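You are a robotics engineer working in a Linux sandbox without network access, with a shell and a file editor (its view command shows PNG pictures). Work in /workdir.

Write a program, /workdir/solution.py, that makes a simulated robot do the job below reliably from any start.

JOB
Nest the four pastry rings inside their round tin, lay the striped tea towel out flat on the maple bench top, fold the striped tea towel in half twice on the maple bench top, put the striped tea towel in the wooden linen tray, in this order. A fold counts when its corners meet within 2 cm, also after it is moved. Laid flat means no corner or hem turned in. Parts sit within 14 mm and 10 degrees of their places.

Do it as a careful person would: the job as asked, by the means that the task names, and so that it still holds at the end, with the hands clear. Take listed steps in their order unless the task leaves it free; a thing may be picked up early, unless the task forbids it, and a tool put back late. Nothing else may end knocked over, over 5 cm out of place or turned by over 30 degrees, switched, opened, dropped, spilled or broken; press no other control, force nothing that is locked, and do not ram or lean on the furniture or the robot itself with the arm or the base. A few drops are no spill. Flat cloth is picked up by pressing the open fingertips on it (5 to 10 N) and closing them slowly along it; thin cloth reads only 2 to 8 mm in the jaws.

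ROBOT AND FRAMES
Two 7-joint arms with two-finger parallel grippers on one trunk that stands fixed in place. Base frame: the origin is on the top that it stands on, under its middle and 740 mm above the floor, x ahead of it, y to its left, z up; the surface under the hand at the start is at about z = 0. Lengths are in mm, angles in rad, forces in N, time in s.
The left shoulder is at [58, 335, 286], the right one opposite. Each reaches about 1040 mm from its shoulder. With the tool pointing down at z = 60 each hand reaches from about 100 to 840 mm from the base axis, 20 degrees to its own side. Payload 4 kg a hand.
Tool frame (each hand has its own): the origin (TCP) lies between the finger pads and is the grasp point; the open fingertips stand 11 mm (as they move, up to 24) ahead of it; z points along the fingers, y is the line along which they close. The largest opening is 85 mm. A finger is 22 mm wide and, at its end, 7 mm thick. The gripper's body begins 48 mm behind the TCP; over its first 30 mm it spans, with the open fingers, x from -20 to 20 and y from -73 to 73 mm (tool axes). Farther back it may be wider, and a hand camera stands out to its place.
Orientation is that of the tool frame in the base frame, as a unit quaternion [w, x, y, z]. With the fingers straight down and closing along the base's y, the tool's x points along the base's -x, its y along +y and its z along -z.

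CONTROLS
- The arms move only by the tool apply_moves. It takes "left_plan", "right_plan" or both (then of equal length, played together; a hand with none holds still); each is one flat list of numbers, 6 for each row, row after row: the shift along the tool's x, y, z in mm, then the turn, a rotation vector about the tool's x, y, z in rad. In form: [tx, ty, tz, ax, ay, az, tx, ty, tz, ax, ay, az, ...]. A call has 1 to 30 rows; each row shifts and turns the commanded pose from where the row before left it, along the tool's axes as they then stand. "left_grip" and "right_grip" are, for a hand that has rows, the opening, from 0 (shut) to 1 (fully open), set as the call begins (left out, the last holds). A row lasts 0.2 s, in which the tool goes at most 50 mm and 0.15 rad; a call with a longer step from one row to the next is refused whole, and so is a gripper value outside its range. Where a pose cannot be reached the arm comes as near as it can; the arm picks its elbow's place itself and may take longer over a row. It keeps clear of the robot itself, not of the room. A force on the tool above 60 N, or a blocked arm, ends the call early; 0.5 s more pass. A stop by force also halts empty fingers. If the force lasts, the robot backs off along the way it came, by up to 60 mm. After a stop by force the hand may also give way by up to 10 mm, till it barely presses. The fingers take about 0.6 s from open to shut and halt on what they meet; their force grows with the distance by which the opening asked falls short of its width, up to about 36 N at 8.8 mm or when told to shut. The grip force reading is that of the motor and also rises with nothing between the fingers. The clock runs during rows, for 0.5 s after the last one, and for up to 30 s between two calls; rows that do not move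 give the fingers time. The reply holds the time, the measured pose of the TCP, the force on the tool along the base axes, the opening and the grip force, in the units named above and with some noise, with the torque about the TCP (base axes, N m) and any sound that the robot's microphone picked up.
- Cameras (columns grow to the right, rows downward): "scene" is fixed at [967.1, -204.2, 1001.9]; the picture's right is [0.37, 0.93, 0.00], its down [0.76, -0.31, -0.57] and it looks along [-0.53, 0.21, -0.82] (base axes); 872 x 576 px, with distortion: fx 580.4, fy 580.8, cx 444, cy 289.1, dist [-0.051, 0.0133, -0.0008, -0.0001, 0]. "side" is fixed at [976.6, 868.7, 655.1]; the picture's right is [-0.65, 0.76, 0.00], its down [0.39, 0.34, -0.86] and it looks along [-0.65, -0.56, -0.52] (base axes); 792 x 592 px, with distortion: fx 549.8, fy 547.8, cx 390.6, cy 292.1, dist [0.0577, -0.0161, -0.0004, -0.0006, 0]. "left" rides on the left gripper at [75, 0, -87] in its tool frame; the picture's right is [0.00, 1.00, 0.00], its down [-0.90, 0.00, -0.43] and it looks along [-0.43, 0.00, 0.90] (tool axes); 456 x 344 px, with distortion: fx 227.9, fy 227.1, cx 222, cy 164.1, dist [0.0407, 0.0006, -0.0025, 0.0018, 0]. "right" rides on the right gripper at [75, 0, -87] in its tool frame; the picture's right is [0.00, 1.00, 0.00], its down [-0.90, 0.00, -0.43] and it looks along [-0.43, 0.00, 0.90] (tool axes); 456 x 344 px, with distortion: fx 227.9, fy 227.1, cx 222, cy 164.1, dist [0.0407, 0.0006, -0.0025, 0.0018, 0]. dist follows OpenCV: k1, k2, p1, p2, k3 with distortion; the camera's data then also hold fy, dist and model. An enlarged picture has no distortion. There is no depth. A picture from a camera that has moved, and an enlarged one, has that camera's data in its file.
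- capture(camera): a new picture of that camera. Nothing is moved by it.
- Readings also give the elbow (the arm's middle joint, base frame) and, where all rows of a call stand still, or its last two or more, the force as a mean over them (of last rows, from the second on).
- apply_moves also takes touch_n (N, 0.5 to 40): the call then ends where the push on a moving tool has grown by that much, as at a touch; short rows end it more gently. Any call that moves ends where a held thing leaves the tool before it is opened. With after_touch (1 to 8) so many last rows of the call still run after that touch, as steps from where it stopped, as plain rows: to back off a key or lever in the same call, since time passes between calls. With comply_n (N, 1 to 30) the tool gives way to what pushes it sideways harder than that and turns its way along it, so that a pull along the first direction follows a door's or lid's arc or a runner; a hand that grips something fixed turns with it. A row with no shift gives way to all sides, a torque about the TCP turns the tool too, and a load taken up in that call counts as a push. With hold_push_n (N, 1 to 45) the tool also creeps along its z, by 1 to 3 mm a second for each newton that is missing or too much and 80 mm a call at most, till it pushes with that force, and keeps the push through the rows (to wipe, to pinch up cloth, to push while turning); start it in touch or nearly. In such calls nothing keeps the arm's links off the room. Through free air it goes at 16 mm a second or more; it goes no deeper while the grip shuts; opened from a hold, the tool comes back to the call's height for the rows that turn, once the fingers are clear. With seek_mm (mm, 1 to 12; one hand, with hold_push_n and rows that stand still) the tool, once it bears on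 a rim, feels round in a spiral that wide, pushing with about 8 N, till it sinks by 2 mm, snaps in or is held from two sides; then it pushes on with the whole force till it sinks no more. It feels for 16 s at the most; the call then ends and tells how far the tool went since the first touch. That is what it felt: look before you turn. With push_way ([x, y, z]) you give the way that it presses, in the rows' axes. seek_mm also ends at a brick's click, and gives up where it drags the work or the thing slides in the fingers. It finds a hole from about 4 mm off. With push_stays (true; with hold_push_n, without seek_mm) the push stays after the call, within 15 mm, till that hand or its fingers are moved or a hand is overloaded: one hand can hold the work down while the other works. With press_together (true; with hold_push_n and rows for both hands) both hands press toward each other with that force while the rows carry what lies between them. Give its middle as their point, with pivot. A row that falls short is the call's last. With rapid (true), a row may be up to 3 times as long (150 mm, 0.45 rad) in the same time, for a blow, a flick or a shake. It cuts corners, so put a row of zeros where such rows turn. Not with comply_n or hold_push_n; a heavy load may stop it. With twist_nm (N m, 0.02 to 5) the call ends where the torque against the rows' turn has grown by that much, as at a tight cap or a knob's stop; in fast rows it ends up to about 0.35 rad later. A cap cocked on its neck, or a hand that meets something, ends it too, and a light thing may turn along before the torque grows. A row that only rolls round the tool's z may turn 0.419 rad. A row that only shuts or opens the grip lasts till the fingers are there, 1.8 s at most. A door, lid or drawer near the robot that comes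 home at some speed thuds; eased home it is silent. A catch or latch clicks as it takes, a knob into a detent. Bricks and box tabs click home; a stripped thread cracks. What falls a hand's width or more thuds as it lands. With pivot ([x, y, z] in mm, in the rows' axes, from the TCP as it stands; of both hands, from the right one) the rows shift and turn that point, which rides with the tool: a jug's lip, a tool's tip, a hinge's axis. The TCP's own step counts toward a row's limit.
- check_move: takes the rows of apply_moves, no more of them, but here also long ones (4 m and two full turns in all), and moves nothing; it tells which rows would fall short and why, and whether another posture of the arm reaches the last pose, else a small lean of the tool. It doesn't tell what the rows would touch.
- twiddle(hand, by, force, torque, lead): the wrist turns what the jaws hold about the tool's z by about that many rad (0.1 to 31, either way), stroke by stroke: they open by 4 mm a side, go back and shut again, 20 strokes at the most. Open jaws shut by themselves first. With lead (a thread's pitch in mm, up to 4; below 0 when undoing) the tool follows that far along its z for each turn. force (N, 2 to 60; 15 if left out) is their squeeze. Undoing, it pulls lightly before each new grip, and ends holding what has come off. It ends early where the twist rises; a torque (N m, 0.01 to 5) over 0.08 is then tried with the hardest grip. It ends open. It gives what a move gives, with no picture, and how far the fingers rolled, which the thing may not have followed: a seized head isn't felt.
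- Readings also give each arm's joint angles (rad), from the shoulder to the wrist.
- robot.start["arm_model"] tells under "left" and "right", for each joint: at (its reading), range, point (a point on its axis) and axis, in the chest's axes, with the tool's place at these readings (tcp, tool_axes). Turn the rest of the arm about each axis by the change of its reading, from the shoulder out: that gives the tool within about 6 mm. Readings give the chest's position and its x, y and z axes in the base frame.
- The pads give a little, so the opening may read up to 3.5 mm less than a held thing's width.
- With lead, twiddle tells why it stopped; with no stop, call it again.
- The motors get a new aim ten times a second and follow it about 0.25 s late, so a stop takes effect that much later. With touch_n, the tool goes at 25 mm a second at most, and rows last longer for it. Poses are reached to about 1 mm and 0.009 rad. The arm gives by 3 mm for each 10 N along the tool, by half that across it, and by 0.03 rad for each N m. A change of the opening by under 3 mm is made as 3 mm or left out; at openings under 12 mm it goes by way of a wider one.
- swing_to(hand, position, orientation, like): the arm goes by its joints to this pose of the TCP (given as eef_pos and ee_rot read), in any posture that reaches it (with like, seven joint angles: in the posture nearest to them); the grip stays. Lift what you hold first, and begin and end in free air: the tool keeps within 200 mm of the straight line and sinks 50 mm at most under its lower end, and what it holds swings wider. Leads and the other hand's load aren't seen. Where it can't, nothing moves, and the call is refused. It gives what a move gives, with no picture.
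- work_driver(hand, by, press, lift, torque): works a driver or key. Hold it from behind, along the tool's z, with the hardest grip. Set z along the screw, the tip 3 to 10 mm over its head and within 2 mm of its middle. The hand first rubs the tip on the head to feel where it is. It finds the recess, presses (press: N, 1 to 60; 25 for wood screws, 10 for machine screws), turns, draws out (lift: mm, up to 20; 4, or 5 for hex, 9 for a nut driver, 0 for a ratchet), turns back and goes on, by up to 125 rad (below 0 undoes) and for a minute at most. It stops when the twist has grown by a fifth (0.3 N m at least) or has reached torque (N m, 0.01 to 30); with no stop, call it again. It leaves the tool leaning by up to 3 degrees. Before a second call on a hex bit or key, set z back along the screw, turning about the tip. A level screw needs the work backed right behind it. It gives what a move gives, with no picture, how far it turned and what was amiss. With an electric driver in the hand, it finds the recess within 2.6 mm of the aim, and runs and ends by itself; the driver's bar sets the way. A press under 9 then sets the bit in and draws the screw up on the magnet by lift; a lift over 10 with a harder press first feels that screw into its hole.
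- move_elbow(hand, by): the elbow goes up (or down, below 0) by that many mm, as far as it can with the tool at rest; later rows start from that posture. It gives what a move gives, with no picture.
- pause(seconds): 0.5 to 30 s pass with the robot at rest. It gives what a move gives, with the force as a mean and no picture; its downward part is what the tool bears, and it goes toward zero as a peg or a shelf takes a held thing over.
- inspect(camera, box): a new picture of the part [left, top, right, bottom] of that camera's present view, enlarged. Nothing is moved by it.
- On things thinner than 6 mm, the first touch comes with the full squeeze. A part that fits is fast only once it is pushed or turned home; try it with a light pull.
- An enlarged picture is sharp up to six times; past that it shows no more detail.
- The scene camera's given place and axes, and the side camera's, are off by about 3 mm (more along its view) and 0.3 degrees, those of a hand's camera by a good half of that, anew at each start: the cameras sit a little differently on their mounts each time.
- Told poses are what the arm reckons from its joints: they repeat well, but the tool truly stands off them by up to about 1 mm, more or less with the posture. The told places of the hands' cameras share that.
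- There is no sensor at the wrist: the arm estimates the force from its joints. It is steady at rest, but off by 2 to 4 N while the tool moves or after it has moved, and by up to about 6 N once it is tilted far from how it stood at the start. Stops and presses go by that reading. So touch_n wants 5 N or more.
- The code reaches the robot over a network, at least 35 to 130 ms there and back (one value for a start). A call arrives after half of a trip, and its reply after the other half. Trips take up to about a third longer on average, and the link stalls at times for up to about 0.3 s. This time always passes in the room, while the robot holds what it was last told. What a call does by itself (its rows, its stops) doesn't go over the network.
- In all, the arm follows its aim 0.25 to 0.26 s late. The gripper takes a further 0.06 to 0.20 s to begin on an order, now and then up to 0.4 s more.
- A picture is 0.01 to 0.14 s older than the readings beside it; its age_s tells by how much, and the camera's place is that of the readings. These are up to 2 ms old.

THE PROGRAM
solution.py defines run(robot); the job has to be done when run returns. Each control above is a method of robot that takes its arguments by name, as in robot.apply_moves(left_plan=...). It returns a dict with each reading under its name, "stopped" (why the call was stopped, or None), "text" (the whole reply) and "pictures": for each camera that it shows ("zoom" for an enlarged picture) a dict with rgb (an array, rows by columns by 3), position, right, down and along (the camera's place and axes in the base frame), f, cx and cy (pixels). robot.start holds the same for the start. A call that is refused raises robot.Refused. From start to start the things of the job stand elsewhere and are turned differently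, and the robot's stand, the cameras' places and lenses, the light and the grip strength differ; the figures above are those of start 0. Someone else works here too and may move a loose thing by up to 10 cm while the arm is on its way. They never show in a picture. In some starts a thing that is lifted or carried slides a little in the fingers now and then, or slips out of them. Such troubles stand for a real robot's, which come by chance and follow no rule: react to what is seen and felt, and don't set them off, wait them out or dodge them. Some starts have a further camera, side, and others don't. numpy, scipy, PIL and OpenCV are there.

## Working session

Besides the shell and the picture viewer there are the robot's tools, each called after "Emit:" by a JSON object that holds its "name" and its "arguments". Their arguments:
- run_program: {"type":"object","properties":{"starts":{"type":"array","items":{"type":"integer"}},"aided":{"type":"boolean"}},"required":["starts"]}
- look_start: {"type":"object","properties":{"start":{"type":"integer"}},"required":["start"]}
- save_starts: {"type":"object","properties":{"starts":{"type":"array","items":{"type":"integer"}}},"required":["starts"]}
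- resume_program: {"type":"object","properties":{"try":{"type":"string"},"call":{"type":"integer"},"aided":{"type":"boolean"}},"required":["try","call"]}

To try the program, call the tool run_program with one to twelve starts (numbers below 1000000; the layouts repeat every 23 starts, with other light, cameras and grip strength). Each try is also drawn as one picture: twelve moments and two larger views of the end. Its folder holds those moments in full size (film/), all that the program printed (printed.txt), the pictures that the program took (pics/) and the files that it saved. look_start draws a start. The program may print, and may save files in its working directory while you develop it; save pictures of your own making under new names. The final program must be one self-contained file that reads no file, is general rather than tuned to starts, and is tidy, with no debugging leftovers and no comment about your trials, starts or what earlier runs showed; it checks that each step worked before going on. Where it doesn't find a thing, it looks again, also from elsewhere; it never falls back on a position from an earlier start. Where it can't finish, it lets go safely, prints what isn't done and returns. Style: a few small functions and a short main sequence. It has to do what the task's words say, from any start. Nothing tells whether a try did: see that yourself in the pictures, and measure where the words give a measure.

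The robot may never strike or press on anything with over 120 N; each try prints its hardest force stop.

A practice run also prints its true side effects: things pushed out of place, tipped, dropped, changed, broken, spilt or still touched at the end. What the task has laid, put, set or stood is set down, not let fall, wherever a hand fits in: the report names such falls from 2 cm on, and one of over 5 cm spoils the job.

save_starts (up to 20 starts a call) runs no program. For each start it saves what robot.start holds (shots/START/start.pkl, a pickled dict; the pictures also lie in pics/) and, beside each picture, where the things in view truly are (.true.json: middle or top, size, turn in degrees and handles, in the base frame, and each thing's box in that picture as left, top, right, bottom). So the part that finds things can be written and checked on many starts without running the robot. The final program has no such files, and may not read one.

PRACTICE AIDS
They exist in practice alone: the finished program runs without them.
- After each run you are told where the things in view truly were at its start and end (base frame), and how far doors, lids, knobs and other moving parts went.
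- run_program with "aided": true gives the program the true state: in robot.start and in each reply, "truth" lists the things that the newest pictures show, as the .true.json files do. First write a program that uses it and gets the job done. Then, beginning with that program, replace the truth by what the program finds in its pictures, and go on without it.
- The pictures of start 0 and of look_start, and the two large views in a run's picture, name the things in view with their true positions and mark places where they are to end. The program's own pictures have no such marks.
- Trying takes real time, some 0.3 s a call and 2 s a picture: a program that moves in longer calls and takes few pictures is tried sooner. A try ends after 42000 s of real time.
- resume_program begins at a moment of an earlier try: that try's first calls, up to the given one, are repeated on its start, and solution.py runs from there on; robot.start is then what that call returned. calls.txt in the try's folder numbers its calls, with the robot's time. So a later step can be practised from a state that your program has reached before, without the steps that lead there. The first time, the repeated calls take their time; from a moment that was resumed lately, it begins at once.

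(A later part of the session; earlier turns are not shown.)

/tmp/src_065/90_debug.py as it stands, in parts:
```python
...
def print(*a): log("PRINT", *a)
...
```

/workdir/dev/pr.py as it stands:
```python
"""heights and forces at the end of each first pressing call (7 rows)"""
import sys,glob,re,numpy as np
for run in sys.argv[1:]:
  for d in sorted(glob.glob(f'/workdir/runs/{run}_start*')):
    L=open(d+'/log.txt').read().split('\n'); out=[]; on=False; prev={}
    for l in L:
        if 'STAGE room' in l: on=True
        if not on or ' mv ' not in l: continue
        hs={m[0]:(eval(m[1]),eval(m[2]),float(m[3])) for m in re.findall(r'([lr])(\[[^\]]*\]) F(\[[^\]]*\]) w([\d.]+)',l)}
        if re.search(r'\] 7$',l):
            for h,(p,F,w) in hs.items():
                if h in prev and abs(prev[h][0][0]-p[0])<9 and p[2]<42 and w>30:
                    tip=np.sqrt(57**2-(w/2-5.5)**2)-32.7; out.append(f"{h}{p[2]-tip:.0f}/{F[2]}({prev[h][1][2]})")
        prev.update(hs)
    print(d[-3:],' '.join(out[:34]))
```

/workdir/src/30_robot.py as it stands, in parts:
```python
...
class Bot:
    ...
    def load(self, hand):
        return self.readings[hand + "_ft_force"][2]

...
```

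Emit:
{"name": "run_program", "arguments": {"starts": [140,141,142,143,144,145,146,147,148,149,150,151], "aided": true}}

```text
start 140: the program ran to its end; ended at 917 s after 545 calls; force stops 0; side effects: none; picture: runs/067_start140/film.png
truly, at the start (base frame, mm): shallow round tin middle [544.0, 508.0, 16.0], turned -163.0 degrees; red pastry ring middle [349.0, 565.0, 24.0], turned 66.0 degrees; yellow pastry ring middle [352.0, 317.0, 14.0], turned 0.0 degrees; green pastry ring middle [455.0, 568.0, 24.0], turned 174.0 degrees; blue pastry ring middle [302.0, 387.0, 20.0], turned 4.0 degrees; striped tea towel middle [325.0, 169.0, 21.0], its own corners [[327.0, 208.0, 1.0], [250.0, 66.0, 1.0], [356.0, 114.0, 28.0], [439.0, 319.0, 2.0]], 21% lying open; maple bench top top [182.0, 130.0, 0.0], turned 90.0 degrees; wooden linen tray top [372.0, -275.0, 6.0], turned 107.0 degrees; long drying board middle [402.0, 500.0, 5.0], turned 90.0 degrees; wooden linen tray middle [372.0, -275.0, 15.0], turned 107.0 degrees
truly, at the end (base frame, mm): shallow round tin middle [511.0, 509.0, 17.0], turned -164.0 degrees; red pastry ring middle [510.0, 507.0, 27.0], turned 49.0 degrees; yellow pastry ring middle [511.0, 508.0, 27.0], turned 69.0 degrees; green pastry ring middle [512.0, 509.0, 27.0], turned -143.0 degrees; blue pastry ring middle [511.0, 509.0, 27.0], turned -47.0 degrees; striped tea towel middle [373.0, 174.0, 4.0], its own corners [[440.0, 410.0, 21.0], [566.0, -26.0, 1.0], [234.0, -65.0, 2.0], [252.0, 373.0, 1.0]], 82% lying open; maple bench top top [182.0, 130.0, 0.0], turned 90.0 degrees; wooden linen tray top [370.0, -278.0, 6.0], turned 106.0 degrees; wooden linen tray middle [370.0, -278.0, 15.0], turned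 106.0 degrees; long drying board middle [402.0, 500.0, 5.0], turned 90.0 degrees

start 141: the program ran to its end; ended at 704 s after 473 calls; force stops 0; side effects: none; picture: runs/067_start141/film.png
truly, at the start (base frame, mm): shallow round tin middle [533.0, 329.0, 17.0], turned 106.0 degrees; red pastry ring middle [485.0, 396.0, 24.0], turned -169.0 degrees; yellow pastry ring middle [331.0, 336.0, 24.0], turned -83.0 degrees; green pastry ring middle [509.0, 477.0, 24.0], turned 119.0 degrees; blue pastry ring middle [433.0, 296.0, 22.0], turned -126.0 degrees; striped tea towel middle [380.0, 98.0, 22.0], its own corners [[372.0, 127.0, 1.0], [280.0, 16.0, 1.0], [387.0, 29.0, 32.0], [499.0, 230.0, 2.0]], 21% lying open; maple bench top top [182.0, 30.0, 0.0], turned 90.0 degrees; wooden linen tray top [332.0, -360.0, 6.0], turned 77.0 degrees; long drying board middle [419.0, 397.0, 5.0], turned 97.0 degrees
truly, at the end (base frame, mm): shallow round tin middle [534.0, 329.0, 17.0], turned 106.0 degrees; red pastry ring middle [533.0, 328.0, 27.0], turned 177.0 degrees; yellow pastry ring middle [533.0, 329.0, 27.0], turned -84.0 degrees; green pastry ring middle [533.0, 328.0, 27.0], turned 101.0 degrees; blue pastry ring middle [532.0, 329.0, 27.0], turned 158.0 degrees; striped tea towel middle [398.0, 9.0, 2.0], its own corners [[560.0, 245.0, 1.0], [568.0, -220.0, 1.0], [231.0, -205.0, 3.0], [234.0, 239.0, 9.0]], 99% lying open; maple bench top top [182.0, 30.0, 0.0], turned 90.0 degrees; wooden linen tray top [333.0, -360.0, 6.0], turned 78.0 degrees; wooden linen tray middle [333.0, -360.0, 15.0], turned 78.0 degrees; long drying board middle [419.0, 397.0, 5.0], turned 97.0 degrees

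start 142: the program ran to its end; ended at 788 s after 507 calls; force stops 0; side effects: none; picture: runs/067_start142/film.png
truly, at the start (base frame, mm): shallow round tin middle [491.0, 571.0, 17.0], turned -113.0 degrees; red pastry ring middle [337.0, 591.0, 24.0], turned 91.0 degrees; yellow pastry ring middle [435.0, 313.0, 14.0], turned -169.0 degrees; green pastry ring middle [285.0, 456.0, 24.0], turned 48.0 degrees; blue pastry ring middle [372.0, 468.0, 24.0], turned -177.0 degrees; striped tea towel middle [410.0, 94.0, 22.0], its own corners [[411.0, 135.0, 1.0], [314.0, 7.0, 1.0], [442.0, 38.0, 35.0], [549.0, 207.0, 2.0]], 20% lying open; maple bench top top [182.0, 130.0, 0.0], turned 90.0 degrees; wooden linen tray top [347.0, -270.0, 6.0], turned 105.0 degrees; long drying board middle [402.0, 500.0, 5.0], turned 90.0 degrees; wooden linen tray middle [347.0, -270.0, 15.0], turned 105.0 degrees
truly, at the end (base frame, mm): shallow round tin middle [491.0, 571.0, 17.0], turned -113.0 degrees; red pastry ring middle [491.0, 571.0, 27.0], turned 78.0 degrees; yellow pastry ring middle [491.0, 572.0, 27.0], turned -138.0 degrees; green pastry ring middle [490.0, 571.0, 27.0], turned 48.0 degrees; blue pastry ring middle [490.0, 571.0, 27.0], turned -171.0 degrees; striped tea towel middle [376.0, 132.0, 16.0], its own corners [[369.0, 53.0, 4.0], [300.0, 309.0, 1.0], [451.0, 54.0, 3.0], [456.0, 141.0, 35.0]], 27% lying open; maple bench top top [182.0, 130.0, 0.0], turned 90.0 degrees; wooden linen tray top [346.0, -274.0, 6.0], turned 104.0 degrees; wooden linen tray middle [346.0, -274.0, 15.0], turned 104.0 degrees; long drying board middle [402.0, 500.0, 5.0], turned 90.0 degrees
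truly, parts that move: cream bakery box right back ear turns from 90 (shut) to 0 (open) degrees: 0 at the start, 0 to 0 on the way, 0 at the end; cream bakery box right side turns from 90 (shut) to 0 (open) degrees: 0 at the start, 0 to 0 on the way, 0 at the end; cream bakery box right front ear turns from 90 (shut) to 0 (open) degrees: -0 at the start, -0 to -0 on the way, -0 at the end

start 143: the program ran to its end; ended at 435 s after 298 calls; force stops 0; side effects: none; picture: runs/067_start143/film.png
truly, at the start (base frame, mm): shallow round tin middle [483.0, 432.0, 17.0], turned -108.0 degrees; red pastry ring middle [486.0, 353.0, 24.0], turned 164.0 degrees; yellow pastry ring middle [341.0, 401.0, 24.0], turned 30.0 degrees; green pastry ring middle [360.0, 476.0, 24.0], turned 65.0 degrees; blue pastry ring middle [407.0, 302.0, 20.0], turned 65.0 degrees; striped tea towel middle [395.0, 109.0, 22.0], its own corners [[381.0, 131.0, 1.0], [287.0, 35.0, 1.0], [411.0, 46.0, 33.0], [539.0, 222.0, 2.0]], 22% lying open; maple bench top top [182.0, 80.0, 0.0], turned 90.0 degrees; wooden linen tray top [371.0, -344.0, 6.0], turned 90.0 degrees; long drying board middle [418.0, 418.0, 5.0], turned 91.0 degrees
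truly, at the end (base frame, mm): shallow round tin middle [483.0, 433.0, 17.0], turned -108.0 degrees; red pastry ring middle [483.0, 432.0, 27.0], turned 108.0 degrees; yellow pastry ring middle [482.0, 433.0, 27.0], turned 0.0 degrees; green pastry ring middle [483.0, 433.0, 27.0], turned 52.0 degrees; blue pastry ring middle [482.0, 433.0, 27.0], turned 6.0 degrees; striped tea towel middle [368.0, -345.0, 10.0], its own corners [[252.0, -268.0, 9.0], [253.0, -269.0, 7.0], [255.0, -265.0, 18.0], [257.0, -265.0, 9.0]], 25% lying open; maple bench top top [182.0, 80.0, 0.0], turned 90.0 degrees; wooden linen tray top [373.0, -343.0, 6.0], turned 90.0 degrees; wooden linen tray middle [373.0, -343.0, 15.0], turned 90.0 degrees; long drying board middle [418.0, 418.0, 5.0], turned 92.0 degrees
truly, parts that move: small pan clasp turns from 0 (shut) to 90 (open) degrees: 90 at the start, 90 to 90 on the way, 90 at the end; cream bakery box right lid wing turns from 90 (shut) to 0 (open) degrees: 0 at the start, 0 to 0 on the way, 0 at the end; cream bakery box lid flap turns from 90 (shut) to 0 (open) degrees: 0 at the start, 0 to 0 on the way, 0 at the end; cream bakery box lid turns from 90 (shut) to 0 (open) degrees: 0 at the start, 0 to 0 on the way, 0 at the end; cream bakery box right back ear turns from 90 (shut) to 0 (open) degrees: 0 at the start, 0 to 0 on the way, 0 at the end; cream bakery box right side turns from 90 (shut) to 0 (open) degrees: 0 at the start, 0 to 0 on the way, 0 at the end; cream bakery box back wall turns from 90 (shut) to 0 (open) degrees: -0 at the start, -0 to -0 on the way, -0 at the end; cream bakery box right front ear turns from 90 (shut) to 0 (open) degrees: -0 at the start, -0 to -0 on the way, -0 at the end

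start 144: the program ran to its end; ended at 747 s after 518 calls; force stops 0; side effects: none; picture: runs/067_start144/film.png
truly, at the start (base frame, mm): shallow round tin middle [525.0, 359.0, 17.0], turned 51.0 degrees; red pastry ring middle [503.0, 475.0, 24.0], turned 75.0 degrees; yellow pastry ring middle [424.0, 257.0, 14.0], turned 148.0 degrees; green pastry ring middle [291.0, 371.0, 24.0], turned 67.0 degrees; blue pastry ring middle [403.0, 344.0, 24.0], turned -90.0 degrees; striped tea towel middle [392.0, 94.0, 22.0], its own corners [[398.0, 135.0, 1.0], [319.0, -7.0, 1.0], [425.0, 41.0, 26.0], [500.0, 243.0, 2.0]], 21% lying open; maple bench top top [182.0, 30.0, 0.0], turned 90.0 degrees; wooden linen tray top [346.0, -391.0, 6.0], turned 93.0 degrees; long drying board middle [408.0, 392.0, 5.0], turned 90.0 degrees
truly, at the end (base frame, mm): shallow round tin middle [525.0, 359.0, 17.0], turned 51.0 degrees; red pastry ring middle [525.0, 359.0, 27.0], turned 60.0 degrees; yellow pastry ring middle [525.0, 359.0, 27.0], turned -144.0 degrees; green pastry ring middle [525.0, 359.0, 27.0], turned 60.0 degrees; blue pastry ring middle [525.0, 359.0, 27.0], turned -111.0 degrees; striped tea towel middle [300.0, 112.0, 5.0], its own corners [[204.0, 17.0, 3.0], [236.0, -3.0, 1.0], [200.0, 10.0, 7.0], [197.0, 22.0, 2.0]], 27% lying open; maple bench top top [182.0, 30.0, 0.0], turned 90.0 degrees; wooden linen tray top [346.0, -391.0, 6.0], turned 93.0 degrees; wooden linen tray middle [346.0, -391.0, 15.0], turned 93.0 degrees; long drying board middle [408.0, 392.0, 5.0], turned 90.0 degrees

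start 145: the program ran to its end; ended at 678 s after 459 calls; force stops 0; side effects: none; picture: runs/067_start145/film.png
truly, at the start (base frame, mm): shallow round tin middle [503.0, 343.0, 17.0], turned 96.0 degrees; red pastry ring middle [461.0, 523.0, 15.0], turned -1.0 degrees; yellow pastry ring middle [435.0, 196.0, 14.0], turned -126.0 degrees; green pastry ring middle [376.0, 483.0, 24.0], turned -85.0 degrees; blue pastry ring middle [379.0, 396.0, 24.0], turned -111.0 degrees; striped tea towel middle [338.0, -10.0, 24.0], its own corners [[323.0, 20.0, 1.0], [244.0, -87.0, 1.0], [351.0, -76.0, 23.0], [467.0, 91.0, 1.0]], 19% lying open; maple bench top top [182.0, 30.0, 0.0], turned 90.0 degrees; wooden linen tray top [329.0, -373.0, 6.0], turned 71.0 degrees; long drying board middle [402.0, 400.0, 5.0], turned 90.0 degrees
truly, at the end (base frame, mm): shallow round tin middle [503.0, 343.0, 17.0], turned 96.0 degrees; red pastry ring middle [503.0, 342.0, 27.0], turned -179.0 degrees; yellow pastry ring middle [503.0, 342.0, 27.0], turned -105.0 degrees; green pastry ring middle [504.0, 342.0, 27.0], turned -139.0 degrees; blue pastry ring middle [503.0, 343.0, 27.0], turned -121.0 degrees; striped tea towel middle [331.0, -377.0, 11.0], its own corners [[248.0, -262.0, 8.0], [248.0, -269.0, 7.0], [250.0, -270.0, 16.0], [251.0, -265.0, 10.0]], 26% lying open; maple bench top top [182.0, 30.0, 0.0], turned 90.0 degrees; wooden linen tray top [330.0, -376.0, 6.0], turned 70.0 degrees; wooden linen tray middle [330.0, -376.0, 15.0], turned 70.0 degrees; long drying board middle [402.0, 400.0, 5.0], turned 90.0 degrees
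truly, parts that move: cream bakery box right lid wing turns from 90 (shut) to 0 (open) degrees: 0 at the start, 0 to 0 on the way, 0 at the end; cream bakery box right back ear turns from 90 (shut) to 0 (open) degrees: 0 at the start, 0 to 0 on the way, 0 at the end; cream bakery box right side turns from 90 (shut) to 0 (open) degrees: 0 at the start, 0 to 0 on the way, 0 at the end; cream bakery box right front ear turns from 90 (shut) to 0 (open) degrees: -0 at the start, -0 to -0 on the way, -0 at the end

start 146: the program ran to its end; ended at 677 s after 445 calls; force stops 0; side effects: none; picture: runs/067_start146/film.png
truly, at the start (base frame, mm): shallow round tin middle [485.0, 473.0, 17.0], turned 69.0 degrees; red pastry ring middle [501.0, 308.0, 24.0], turned -30.0 degrees; yellow pastry ring middle [375.0, 402.0, 24.0], turned 131.0 degrees; green pastry ring middle [385.0, 486.0, 24.0], turned -119.0 degrees; blue pastry ring middle [388.0, 255.0, 14.0], turned -47.0 degrees; striped tea towel middle [367.0, -15.0, 21.0], its own corners [[367.0, 25.0, 1.0], [285.0, -114.0, 1.0], [394.0, -82.0, 23.0], [488.0, 111.0, 2.0]], 20% lying open; maple bench top top [182.0, 30.0, 0.0], turned 90.0 degrees; wooden linen tray top [335.0, -351.0, 6.0], turned 80.0 degrees; long drying board middle [402.0, 400.0, 5.0], turned 90.0 degrees
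truly, at the end (base frame, mm): shallow round tin middle [474.0, 447.0, 17.0], turned 61.0 degrees; red pastry ring middle [473.0, 446.0, 27.0], turned -17.0 degrees; yellow pastry ring middle [473.0, 446.0, 27.0], turned 99.0 degrees; green pastry ring middle [474.0, 447.0, 27.0], turned -134.0 degrees; blue pastry ring middle [472.0, 446.0, 27.0], turned -24.0 degrees; striped tea towel middle [368.0, 82.0, 3.0], its own corners [[562.0, -123.0, 1.0], [495.0, 217.0, 2.0], [196.0, 258.0, 1.0], [230.0, -156.0, 7.0]], 81% lying open; maple bench top top [182.0, 30.0, 0.0], turned 90.0 degrees; wooden linen tray top [336.0, -352.0, 6.0], turned 80.0 degrees; wooden linen tray middle [336.0, -352.0, 15.0], turned 80.0 degrees; long drying board middle [381.0, 387.0, 5.0], turned 82.0 degrees
truly, parts that move: cream bakery box right lid wing turns from 90 (shut) to 0 (open) degrees: 0 at the start, 0 to 0 on the way, 0 at the end; cream bakery box right back ear turns from 90 (shut) to 0 (open) degrees: 0 at the start, 0 to 0 on the way, 0 at the end; cream bakery box right front ear turns from 90 (shut) to 0 (open) degrees: -0 at the start, -0 to -0 on the way, -0 at the end; cream bakery box right side turns from 90 (shut) to 0 (open) degrees: 0 at the start, 0 to 0 on the way, 0 at the end

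start 147: the program ran to its end; ended at 497 s after 334 calls; force stops 0; side effects: none; picture: runs/067_start147/film.png
truly, at the start (base frame, mm): shallow round tin middle [503.0, 492.0, 17.0], turned 26.0 degrees; red pastry ring middle [524.0, 357.0, 24.0], turned -87.0 degrees; yellow pastry ring middle [398.0, 257.0, 14.0], turned -42.0 degrees; green pastry ring middle [308.0, 472.0, 24.0], turned -19.0 degrees; blue pastry ring middle [450.0, 366.0, 24.0], turned 142.0 degrees; striped tea towel middle [406.0, 64.0, 21.0], its own corners [[397.0, 95.0, 1.0], [304.0, -20.0, 1.0], [418.0, -6.0, 26.0], [551.0, 177.0, 2.0]], 21% lying open; maple bench top top [182.0, 30.0, 0.0], turned 90.0 degrees; wooden linen tray top [328.0, -384.0, 6.0], turned 76.0 degrees; long drying board middle [398.0, 395.0, 5.0], turned 100.0 degrees
truly, at the end (base frame, mm): shallow round tin middle [503.0, 492.0, 17.0], turned 26.0 degrees; red pastry ring middle [504.0, 493.0, 27.0], turned -70.0 degrees; yellow pastry ring middle [503.0, 492.0, 27.0], turned -2.0 degrees; green pastry ring middle [503.0, 493.0, 27.0], turned -28.0 degrees; blue pastry ring middle [503.0, 493.0, 27.0], turned 134.0 degrees; striped tea towel middle [330.0, -384.0, 10.0], its own corners [[236.0, -281.0, 9.0], [238.0, -285.0, 7.0], [226.0, -291.0, 10.0], [240.0, -279.0, 9.0]], 26% lying open; maple bench top top [182.0, 30.0, 0.0], turned 90.0 degrees; wooden linen tray top [327.0, -384.0, 6.0], turned 76.0 degrees; wooden linen tray middle [327.0, -384.0, 15.0], turned 76.0 degrees; long drying board middle [399.0, 395.0, 5.0], turned 100.0 degrees
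truly, parts that move: small pan clasp turns from 0 (shut) to 90 (open) degrees: 90 at the start, 90 to 90 on the way, 90 at the end; cream bakery box right lid wing turns from 90 (shut) to 0 (open) degrees: 0 at the start, 0 to 0 on the way, 0 at the end; cream bakery box lid flap turns from 90 (shut) to 0 (open) degrees: 0 at the start, 0 to 0 on the way, 0 at the end; cream bakery box right back ear turns from 90 (shut) to 0 (open) degrees: 0 at the start, 0 to 0 on the way, 0 at the end; cream bakery box lid turns from 90 (shut) to 0 (open) degrees: 0 at the start, 0 to 0 on the way, 0 at the end; cream bakery box right front ear turns from 90 (shut) to 0 (open) degrees: -0 at the start, -0 to -0 on the way, -0 at the end; cream bakery box inner wall turns from 90 (shut) to 0 (open) degrees: 0 at the start, 0 to 0 on the way, 0 at the end; cream bakery box wall top turns from 90 (shut) to 0 (open) degrees: -0 at the start, -0 to -0 on the way, -0 at the end

start 148: the program ran to its end; ended at 198 s after 170 calls; force stops 0; side effects: none; picture: runs/067_start148/film.png
truly, at the start (base frame, mm): shallow round tin middle [496.0, 541.0, 17.0], turned 28.0 degrees; red pastry ring middle [509.0, 426.0, 24.0], turned 160.0 degrees; yellow pastry ring middle [389.0, 324.0, 14.0], turned 114.0 degrees; green pastry ring middle [333.0, 537.0, 24.0], turned -87.0 degrees; blue pastry ring middle [423.0, 445.0, 24.0], turned -87.0 degrees; striped tea towel middle [359.0, 122.0, 20.0], its own corners [[356.0, 164.0, 1.0], [270.0, 27.0, 1.0], [376.0, 66.0, 19.0], [479.0, 259.0, 1.0]], 19% lying open; maple bench top top [182.0, 130.0, 0.0], turned 90.0 degrees; wooden linen tray top [364.0, -282.0, 6.0], turned 96.0 degrees; long drying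 board middle [425.0, 493.0, 5.0], turned 93.0 degrees; wooden linen tray middle [364.0, -282.0, 15.0], turned 96.0 degrees
truly, at the end (base frame, mm): shallow round tin middle [496.0, 541.0, 17.0], turned 28.0 degrees; red pastry ring middle [496.0, 541.0, 27.0], turned 174.0 degrees; yellow pastry ring middle [389.0, 324.0, 14.0], turned 114.0 degrees; green pastry ring middle [333.0, 538.0, 24.0], turned -87.0 degrees; blue pastry ring middle [422.0, 446.0, 24.0], turned -87.0 degrees; striped tea towel middle [359.0, 122.0, 20.0], its own corners [[356.0, 164.0, 1.0], [270.0, 27.0, 1.0], [376.0, 66.0, 19.0], [479.0, 259.0, 1.0]], 19% lying open; maple bench top top [182.0, 130.0, 0.0], turned 90.0 degrees; wooden linen tray top [364.0, -282.0, 6.0], turned 96.0 degrees; wooden linen tray middle [364.0, -282.0, 15.0], turned 96.0 degrees; long drying board middle [425.0, 494.0, 5.0], turned 93.0 degrees
truly, parts that move: cream bakery box right lid wing turns from 90 (shut) to 0 (open) degrees: 0 at the start, 0 to 0 on the way, 0 at the end; cream bakery box right back ear turns from 90 (shut) to 0 (open) degrees: 0 at the start, 0 to 0 on the way, 0 at the end

start 149: the program ran to its end; ended at 703 s after 460 calls; force stops 0; side effects: none; picture: runs/067_start149/film.png
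truly, at the start (base frame, mm): shallow round tin middle [510.0, 376.0, 17.0], turned -44.0 degrees; red pastry ring middle [448.0, 524.0, 15.0], turned 176.0 degrees; yellow pastry ring middle [351.0, 255.0, 14.0], turned -152.0 degrees; green pastry ring middle [312.0, 448.0, 24.0], turned -90.0 degrees; blue pastry ring middle [451.0, 211.0, 14.0], turned -89.0 degrees; striped tea towel middle [380.0, -18.0, 21.0], its own corners [[374.0, 23.0, 5.0], [291.0, -113.0, 1.0], [405.0, -75.0, 18.0], [507.0, 107.0, 2.0]], 19% lying open; maple bench top top [182.0, 30.0, 0.0], turned 90.0 degrees; wooden linen tray top [331.0, -372.0, 6.0], turned 79.0 degrees; long drying board middle [402.0, 400.0, 5.0], turned 90.0 degrees
truly, at the end (base frame, mm): shallow round tin middle [510.0, 376.0, 17.0], turned -44.0 degrees; red pastry ring middle [509.0, 376.0, 27.0], turned 49.0 degrees; yellow pastry ring middle [509.0, 376.0, 27.0], turned -132.0 degrees; green pastry ring middle [511.0, 375.0, 27.0], turned -110.0 degrees; blue pastry ring middle [510.0, 376.0, 27.0], turned -44.0 degrees; striped tea towel middle [400.0, 54.0, 1.0], its own corners [[232.0, 289.0, 1.0], [242.0, -170.0, 1.0], [567.0, -180.0, 5.0], [563.0, 278.0, 1.0]], 97% lying open; maple bench top top [182.0, 30.0, 0.0], turned 90.0 degrees; wooden linen tray top [334.0, -371.0, 6.0], turned 78.0 degrees; wooden linen tray middle [334.0, -371.0, 15.0], turned 78.0 degrees; long drying board middle [402.0, 400.0, 5.0], turned 90.0 degrees

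start 150: the program ran to its end; ended at 718 s after 482 calls; force stops 0; side effects: none; picture: runs/067_start150/film.png
truly, at the start (base frame, mm): shallow round tin middle [507.0, 499.0, 17.0], turned 167.0 degrees; red pastry ring middle [395.0, 593.0, 24.0], turned -105.0 degrees; yellow pastry ring middle [402.0, 321.0, 14.0], turned 134.0 degrees; green pastry ring middle [335.0, 591.0, 24.0], turned -87.0 degrees; blue pastry ring middle [368.0, 463.0, 24.0], turned -122.0 degrees; striped tea towel middle [374.0, 87.0, 19.0], its own corners [[369.0, 123.0, 1.0], [308.0, -17.0, 1.0], [396.0, 31.0, 22.0], [478.0, 233.0, 2.0]], 20% lying open; maple bench top top [182.0, 130.0, 0.0], turned 90.0 degrees; wooden linen tray top [331.0, -299.0, 6.0], turned 89.0 degrees; long drying board middle [402.0, 500.0, 5.0], turned 90.0 degrees; wooden linen tray middle [331.0, -299.0, 15.0], turned 89.0 degrees
truly, at the end (base frame, mm): shallow round tin middle [507.0, 499.0, 17.0], turned 167.0 degrees; red pastry ring middle [507.0, 499.0, 27.0], turned -85.0 degrees; yellow pastry ring middle [506.0, 499.0, 27.0], turned 156.0 degrees; green pastry ring middle [508.0, 498.0, 27.0], turned -109.0 degrees; blue pastry ring middle [507.0, 499.0, 27.0], turned -125.0 degrees; striped tea towel middle [399.0, 128.0, 1.0], its own corners [[568.0, 358.0, 14.0], [545.0, -89.0, 21.0], [226.0, -108.0, 3.0], [249.0, 352.0, 16.0]], 98% lying open; maple bench top top [182.0, 130.0, 0.0], turned 90.0 degrees; wooden linen tray top [331.0, -299.0, 6.0], turned 89.0 degrees; wooden linen tray middle [331.0, -299.0, 15.0], turned 89.0 degrees; long drying board middle [402.0, 500.0, 5.0], turned 90.0 degrees

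start 151: the program ran to its end; ended at 697 s after 486 calls; force stops 0; side effects: none; picture: runs/067_start151/film.png
truly, at the start (base frame, mm): shallow round tin middle [514.0, 484.0, 17.0], turned 54.0 degrees; red pastry ring middle [296.0, 480.0, 24.0], turned 123.0 degrees; yellow pastry ring middle [404.0, 349.0, 14.0], turned 87.0 degrees; green pastry ring middle [327.0, 559.0, 24.0], turned -43.0 degrees; blue pastry ring middle [398.0, 455.0, 24.0], turned -89.0 degrees; striped tea towel middle [370.0, 170.0, 20.0], its own corners [[366.0, 205.0, 1.0], [277.0, 84.0, 1.0], [393.0, 112.0, 22.0], [502.0, 294.0, 1.0]], 20% lying open; maple bench top top [182.0, 130.0, 0.0], turned 90.0 degrees; wooden linen tray top [374.0, -285.0, 6.0], turned 83.0 degrees; long drying board middle [403.0, 503.0, 5.0], turned 91.0 degrees; wooden linen tray middle [374.0, -285.0, 15.0], turned 83.0 degrees
truly, at the end (base frame, mm): shallow round tin middle [514.0, 484.0, 17.0], turned 54.0 degrees; red pastry ring middle [514.0, 484.0, 27.0], turned 110.0 degrees; yellow pastry ring middle [515.0, 482.0, 27.0], turned 147.0 degrees; green pastry ring middle [514.0, 483.0, 27.0], turned -64.0 degrees; blue pastry ring middle [513.0, 483.0, 27.0], turned -99.0 degrees; striped tea towel middle [387.0, 123.0, 7.0], its own corners [[243.0, 21.0, 1.0], [242.0, 35.0, 11.0], [550.0, 42.0, 2.0], [531.0, 30.0, 4.0]], 40% lying open; maple bench top top [182.0, 130.0, 0.0], turned 90.0 degrees; wooden linen tray top [374.0, -285.0, 6.0], turned 83.0 degrees; wooden linen tray middle [374.0, -285.0, 15.0], turned 83.0 degrees; long drying board middle [403.0, 503.0, 5.0], turned 91.0 degrees
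truly, parts that move: small pan clasp turns from 0 (shut) to 90 (open) degrees: 90 at the start, 90 to 90 on the way, 90 at the end; cream bakery box lid flap turns from 90 (shut) to 0 (open) degrees: 0 at the start, 0 to 0 on the way, 0 at the end; cream bakery box right lid wing turns from 90 (shut) to 0 (open) degrees: 0 at the start, 0 to 0 on the way, 0 at the end; cream bakery box lid turns from 90 (shut) to 0 (open) degrees: 0 at the start, 0 to 0 on the way, 0 at the end; cream bakery box right back ear turns from 90 (shut) to 0 (open) degrees: 0 at the start, 0 to 0 on the way, 0 at the end; cream bakery box back wall turns from 90 (shut) to 0 (open) degrees: -0 at the start, -0 to -0 on the way, -0 at the end; cream bakery box right side turns from 90 (shut) to 0 (open) degrees: 0 at the start, 0 to 0 on the way, 0 at the end; cream bakery box right front ear turns from 90 (shut) to 0 (open) degrees: -0 at the start, -0 to -0 on the way, -0 at the end
```

```bash
cd /workdir && python3 dev/sum7.py 067 && python3 dev/sum8.py 067 | sed 's/\[np.*//' && python3 dev/pr.py 067 | cut -c1-250
```

```text
140 down tL438 H I D O D |F1 ->8,6 |F2 l4.0 r2.4 r2.9 r4.4 [29,31,26,0] ->9,26/52 =52 !corners of second fold do not meet! tL ? tR ? tL ? tR ? tL ? tR ? H I D down !Not done, because towel would not lie flat!
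141 !Trying again: fingers did not get hold! down tL462 H I D |F1 ->7,12 |F2 l2.1 r2.1 r2.4 r1.8 !fingers did not get hold of both layers! tL482 H I tL481 H I D down !Not done, because towel would not lie flat!
142 down tL415 H I D |F1 ->8,8 |F2 l4.1 r4.1 [0,9,21,2] ->21,18/25 =26 |T l7.2 r7.7 =23 sc =26 !towel did not stay folded in tray! tL ? ? tR ? tL ? tR ? H I down !Not done, because towel would not lie flat!
143 down tL475 H I D |F1 ->6,10 |F2 l4.0 r4.0 [0,0,14,2] ->9,9/17 =17 |T l7.3 r9.9 =12
144 down tL436 H I D O tL425 H I D I D s1 I D s3 |F1 ->10,9 |F2 l3.6 r3.2 r2.4 r3.6 [1,23,10,0] ->37,14/47 =46 down !Not done, because corners of second fold d!
145 down tL442 H I D I D s3 |F1 ->15,7 |F2 l3.6 r2.5 r2.1 r3.6 [0,13,14,2] ->17,5/19 =18 |T l12.3 r9.1 =11 sc =11 n =11
146 down tL422 H I D O D s1 O D s1 O D s1 tL475 H I D down !Not done, because towel would not lie flat!
147 down tL449 H I D |F1 ->7,8 |F2 l3.6 r4.8 [0,7,13,2] ->16,11/21 =21 |T l6.4 r7.3 =16 sc =20 n =18
148 !Trying again: tin's rim is not clearly see! !Trying again: tin's rim is not clearly see! !Trying again: tin's rim is not clearly see! !Trying again: tin's rim is not clearly see! !Trying again: tin's rim is not clearly see! !Trying again: tin's rim is not clearly see! !Trying again: fingers met something on way! !Trying again: fingers met something on way! !Trying again: fingers met something on way! !Trying again: fingers met something on way! !Trying again: tin's rim is not clearly see! !Trying again: fingers met something on way! !Trying again: tin's rim is not clearly see! !Trying again: fingers met something on way! !Not done, because rings would not all go i!
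149 down tL448 H I D |F1 ->6,12 |F2 l2.4 r3.6 [2,6,20,0] ->19,12/21 =21 |T l5.2 r6.8 =20 !towel did not stay folded in tray! tL ? ? tR ? ? tL481 H I D down !Not done, because towel would not lie flat!
150 down tL348 tR347 tL350 tR349 tL339 tR332 tL363 H I tL360 H I tL355 tR482 H I D down !Not done, because towel would not lie flat!
151 down tL413 H I D |F1 ->6,10 |F2 l3.6 r3.2 r3.2 r3.2 !fingers did not get hold of both layers! tL482 H I D O D |F1 ->8,11 |F2 l2.9 r2.5 r2.5 r2.9 down !Not done, because fingers did not get hold!
140 F1 far v,u,z -7 3 3 | near 1 4 5 
    take_m v [-28,-19,19,-1] u [9,10,-10,3] z [0,2,0,8] 3D 52 2D 52
141 F1 far v,u,z -6 1 3 | near 8 10 3 
142 F1 far v,u,z -7 4 2 | near 5 6 2 
    take_m v [-24,-2,2,-11] u [0,1,-1,9] z [0,0,0,6] 3D 26 2D 26
    move_f v [-22,-1,1,-18] u [3,2,-2,8] z [0,0,1,8] 3D 23 2D 23
    smooth v [-21,-1,1,-20] u [3,2,-2,8] z [0,1,1,9] 3D 26 2D 24
143 F1 far v,u,z 2 6 0 | near -1 9 5 
    take_m v [-12,-2,2,2] u [-1,2,-2,2] z [0,2,3,10] 3D 17 2D 14
    move_f v [-2,-1,1,2] u [1,2,-2,0] z [0,2,2,11] 3D 12 2D 5
144 F1 far v,u,z 1 1 10 | near -1 8 4 
    take_m v [-38,-4,4,-1] u [17,2,-2,9] z [0,2,1,6] 3D 46 2D 46
145 F1 far v,u,z -3 -1 15 | near -3 6 3 
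    take_m v [-17,-1,1,0] u [1,2,-2,-1] z [0,0,1,6] 3D 18 2D 18
    move_f v [-7,0,0,0] u [1,2,-2,-2] z [0,1,2,8] 3D 11 2D 8
    smooth v [-5,1,-1,-5] u [-1,1,-1,-3] z [0,1,3,9] 3D 11 2D 7
    nudge v [-5,1,-1,-6] u [0,2,-2,-3] z [0,1,3,9] 3D 11 2D 8
147 F1 far v,u,z -5 4 2 | near 2 8 1 
    take_m v [-18,-2,2,-1] u [2,3,-3,6] z [0,0,0,2] 3D 21 2D 21
    move_f v [-4,-2,2,-10] u [-1,2,-2,9] z [0,2,2,3] 3D 16 2D 16
    smooth v [-5,-1,1,-14] u [-2,2,-2,10] z [0,2,2,3] 3D 20 2D 20
    nudge v [-4,-1,1,-12] u [0,2,-2,9] z [0,2,2,3] 3D 18 2D 18
149 F1 far v,u,z -3 3 3 | near 5 11 1 
    take_m v [-20,-1,1,-10] u [1,2,-2,2] z [0,1,1,7] 3D 21 2D 21
    move_f v [-19,0,0,-17] u [2,1,-1,6] z [0,0,2,6] 3D 20 2D 20
151 F1 far v,u,z -4 5 0 | near 4 10 3 
151 F1 far v,u,z -9 3 5 | near 4 6 2 
140 
141 
142 
143 
144 
145 
146 
147 
148 
149 r7/3(0)
150 r5/1(0)
151 
```

```bash
cd /workdir && ls dev; python3 - <<'EOF'
import pickle,numpy as np
s=pickle.load(open('shots/140/start.pkl','rb'))
for h in ('left','right'):
    m=s['arm_model'][h]
    print(h,{k:v for k,v in m.items() if k!='joints'} if isinstance(m,dict) else '')
    for j in (m['joints'] if 'joints' in m else m): print('  ',j)
EOF
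```

```text
args.py
cam.py
crop.py
cz.py
e1.py
e2.py
e3.py
e4.py
f1.py
f2.py
go.sh
hooks.py
k.py
keys.py
last.sh
lastn.sh
lay.py
lib.py
mock.py
mont.py
off.py
p1.py
p2.py
p3.py
p4.py
p5.py
pc.py
ph.py
pr.py
q1.py
q2.py
q3.py
q4.py
q5.py
q6.py
r1.py
r2.py
r3.py
r4.py
r5.py
r6.py
r7.py
r8.py
s1.py
s2.py
s3.py
s4.py
s5.py
s6.py
s7.py
s8.py
s9.py
sum.py
sum2.py
sum3.py
sum4.py
sum5.py
sum6.py
sum7.py
sum8.py
sum9.py
t1.py
tm.py
trailpics.py
u1.py
u2.py
u3.py
v1.py
w.py
wood.py
wood2.py
x1.py
x_collect.py
xlib.py
y1.py
y2.py
z1.py
z2.py
left {'at': [-0.28484, 0.07453, 0.33772, 1.62769, -0.02461, 1.44409, -2.51624], 'range': [[-3.05433, 3.05433], [-2.19911, 2.19911], [-3.05433, 3.05433], [0.03491, 2.53073], [-3.05433, 3.05433], [-2.04204, 2.04204], [-3.05433, 3.05433]], 'point': [[60.0, 330.0, -128.3], [58.5, 335.2, 0.0], [71.7, 345.7, 209.8], [90.5, 344.9, 419.5], [261.8, 460.7, 392.9], [347.2, 522.0, 379.4], [347.2, 521.9, 212.0]], 'axis': [[0.0, 0.0, -1.0], [-0.2811, 0.9597, 0.0], [0.0714, 0.0209, 0.9972], [-0.5823, 0.8126, 0.0247], [0.8044, 0.5803, -0.1269], [-0.585, 0.811, 0.0002], [-0.0005, -0.0001, -1.0]], 'slides': [False, False, False, False, False, False, False], 'tcp': [347.1, 521.8, 69.9], 'tool_axes': [[-1.0, 0.0005, 0.0005], [0.0005, 1.0, -0.0001], [-0.0005, -0.0001, -1.0]]}
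   at
   range
   point
   axis
   slides
   tcp
   tool_axes
right {'at': [0.82833, 0.43441, -0.0082, 1.49453, 0.00349, 1.21196, 2.30331], 'range': [[-3.05433, 3.05433], [-2.19911, 2.19911], [-3.05433, 3.05433], [0.03491, 2.53073], [-3.05433, 3.05433], [-2.04204, 2.04204], [-3.05433, 3.05433]], 'point': [[60.0, -330.0, -128.3], [64.0, -333.6, 0.0], [128.5, -272.7, 190.9], [183.6, -203.2, 381.8], [309.6, -53.9, 308.7], [375.9, 19.9, 271.6], [375.9, 20.1, 104.2]], 'axis': [[0.0, 0.0, 1.0], [-0.7368, 0.6761, 0.0], [-0.2845, -0.3101, -0.9072], [-0.7418, 0.6706, 0.0034], [-0.6272, -0.6956, 0.3504], [-0.7426, 0.6697, 0.0002], [-0.0004, -0.0008, 1.0]], 'slides': [False, False, False, False, False, False, False], 'tcp': [375.9, 20.2, -37.9], 'tool_axes': [[-1.0, 0.0012, -0.0004], [0.0012, 1.0, 0.0008], [0.0004, 0.0008, -1.0]]}
   at
   range
   point
   axis
   slides
   tcp
   tool_axes
```

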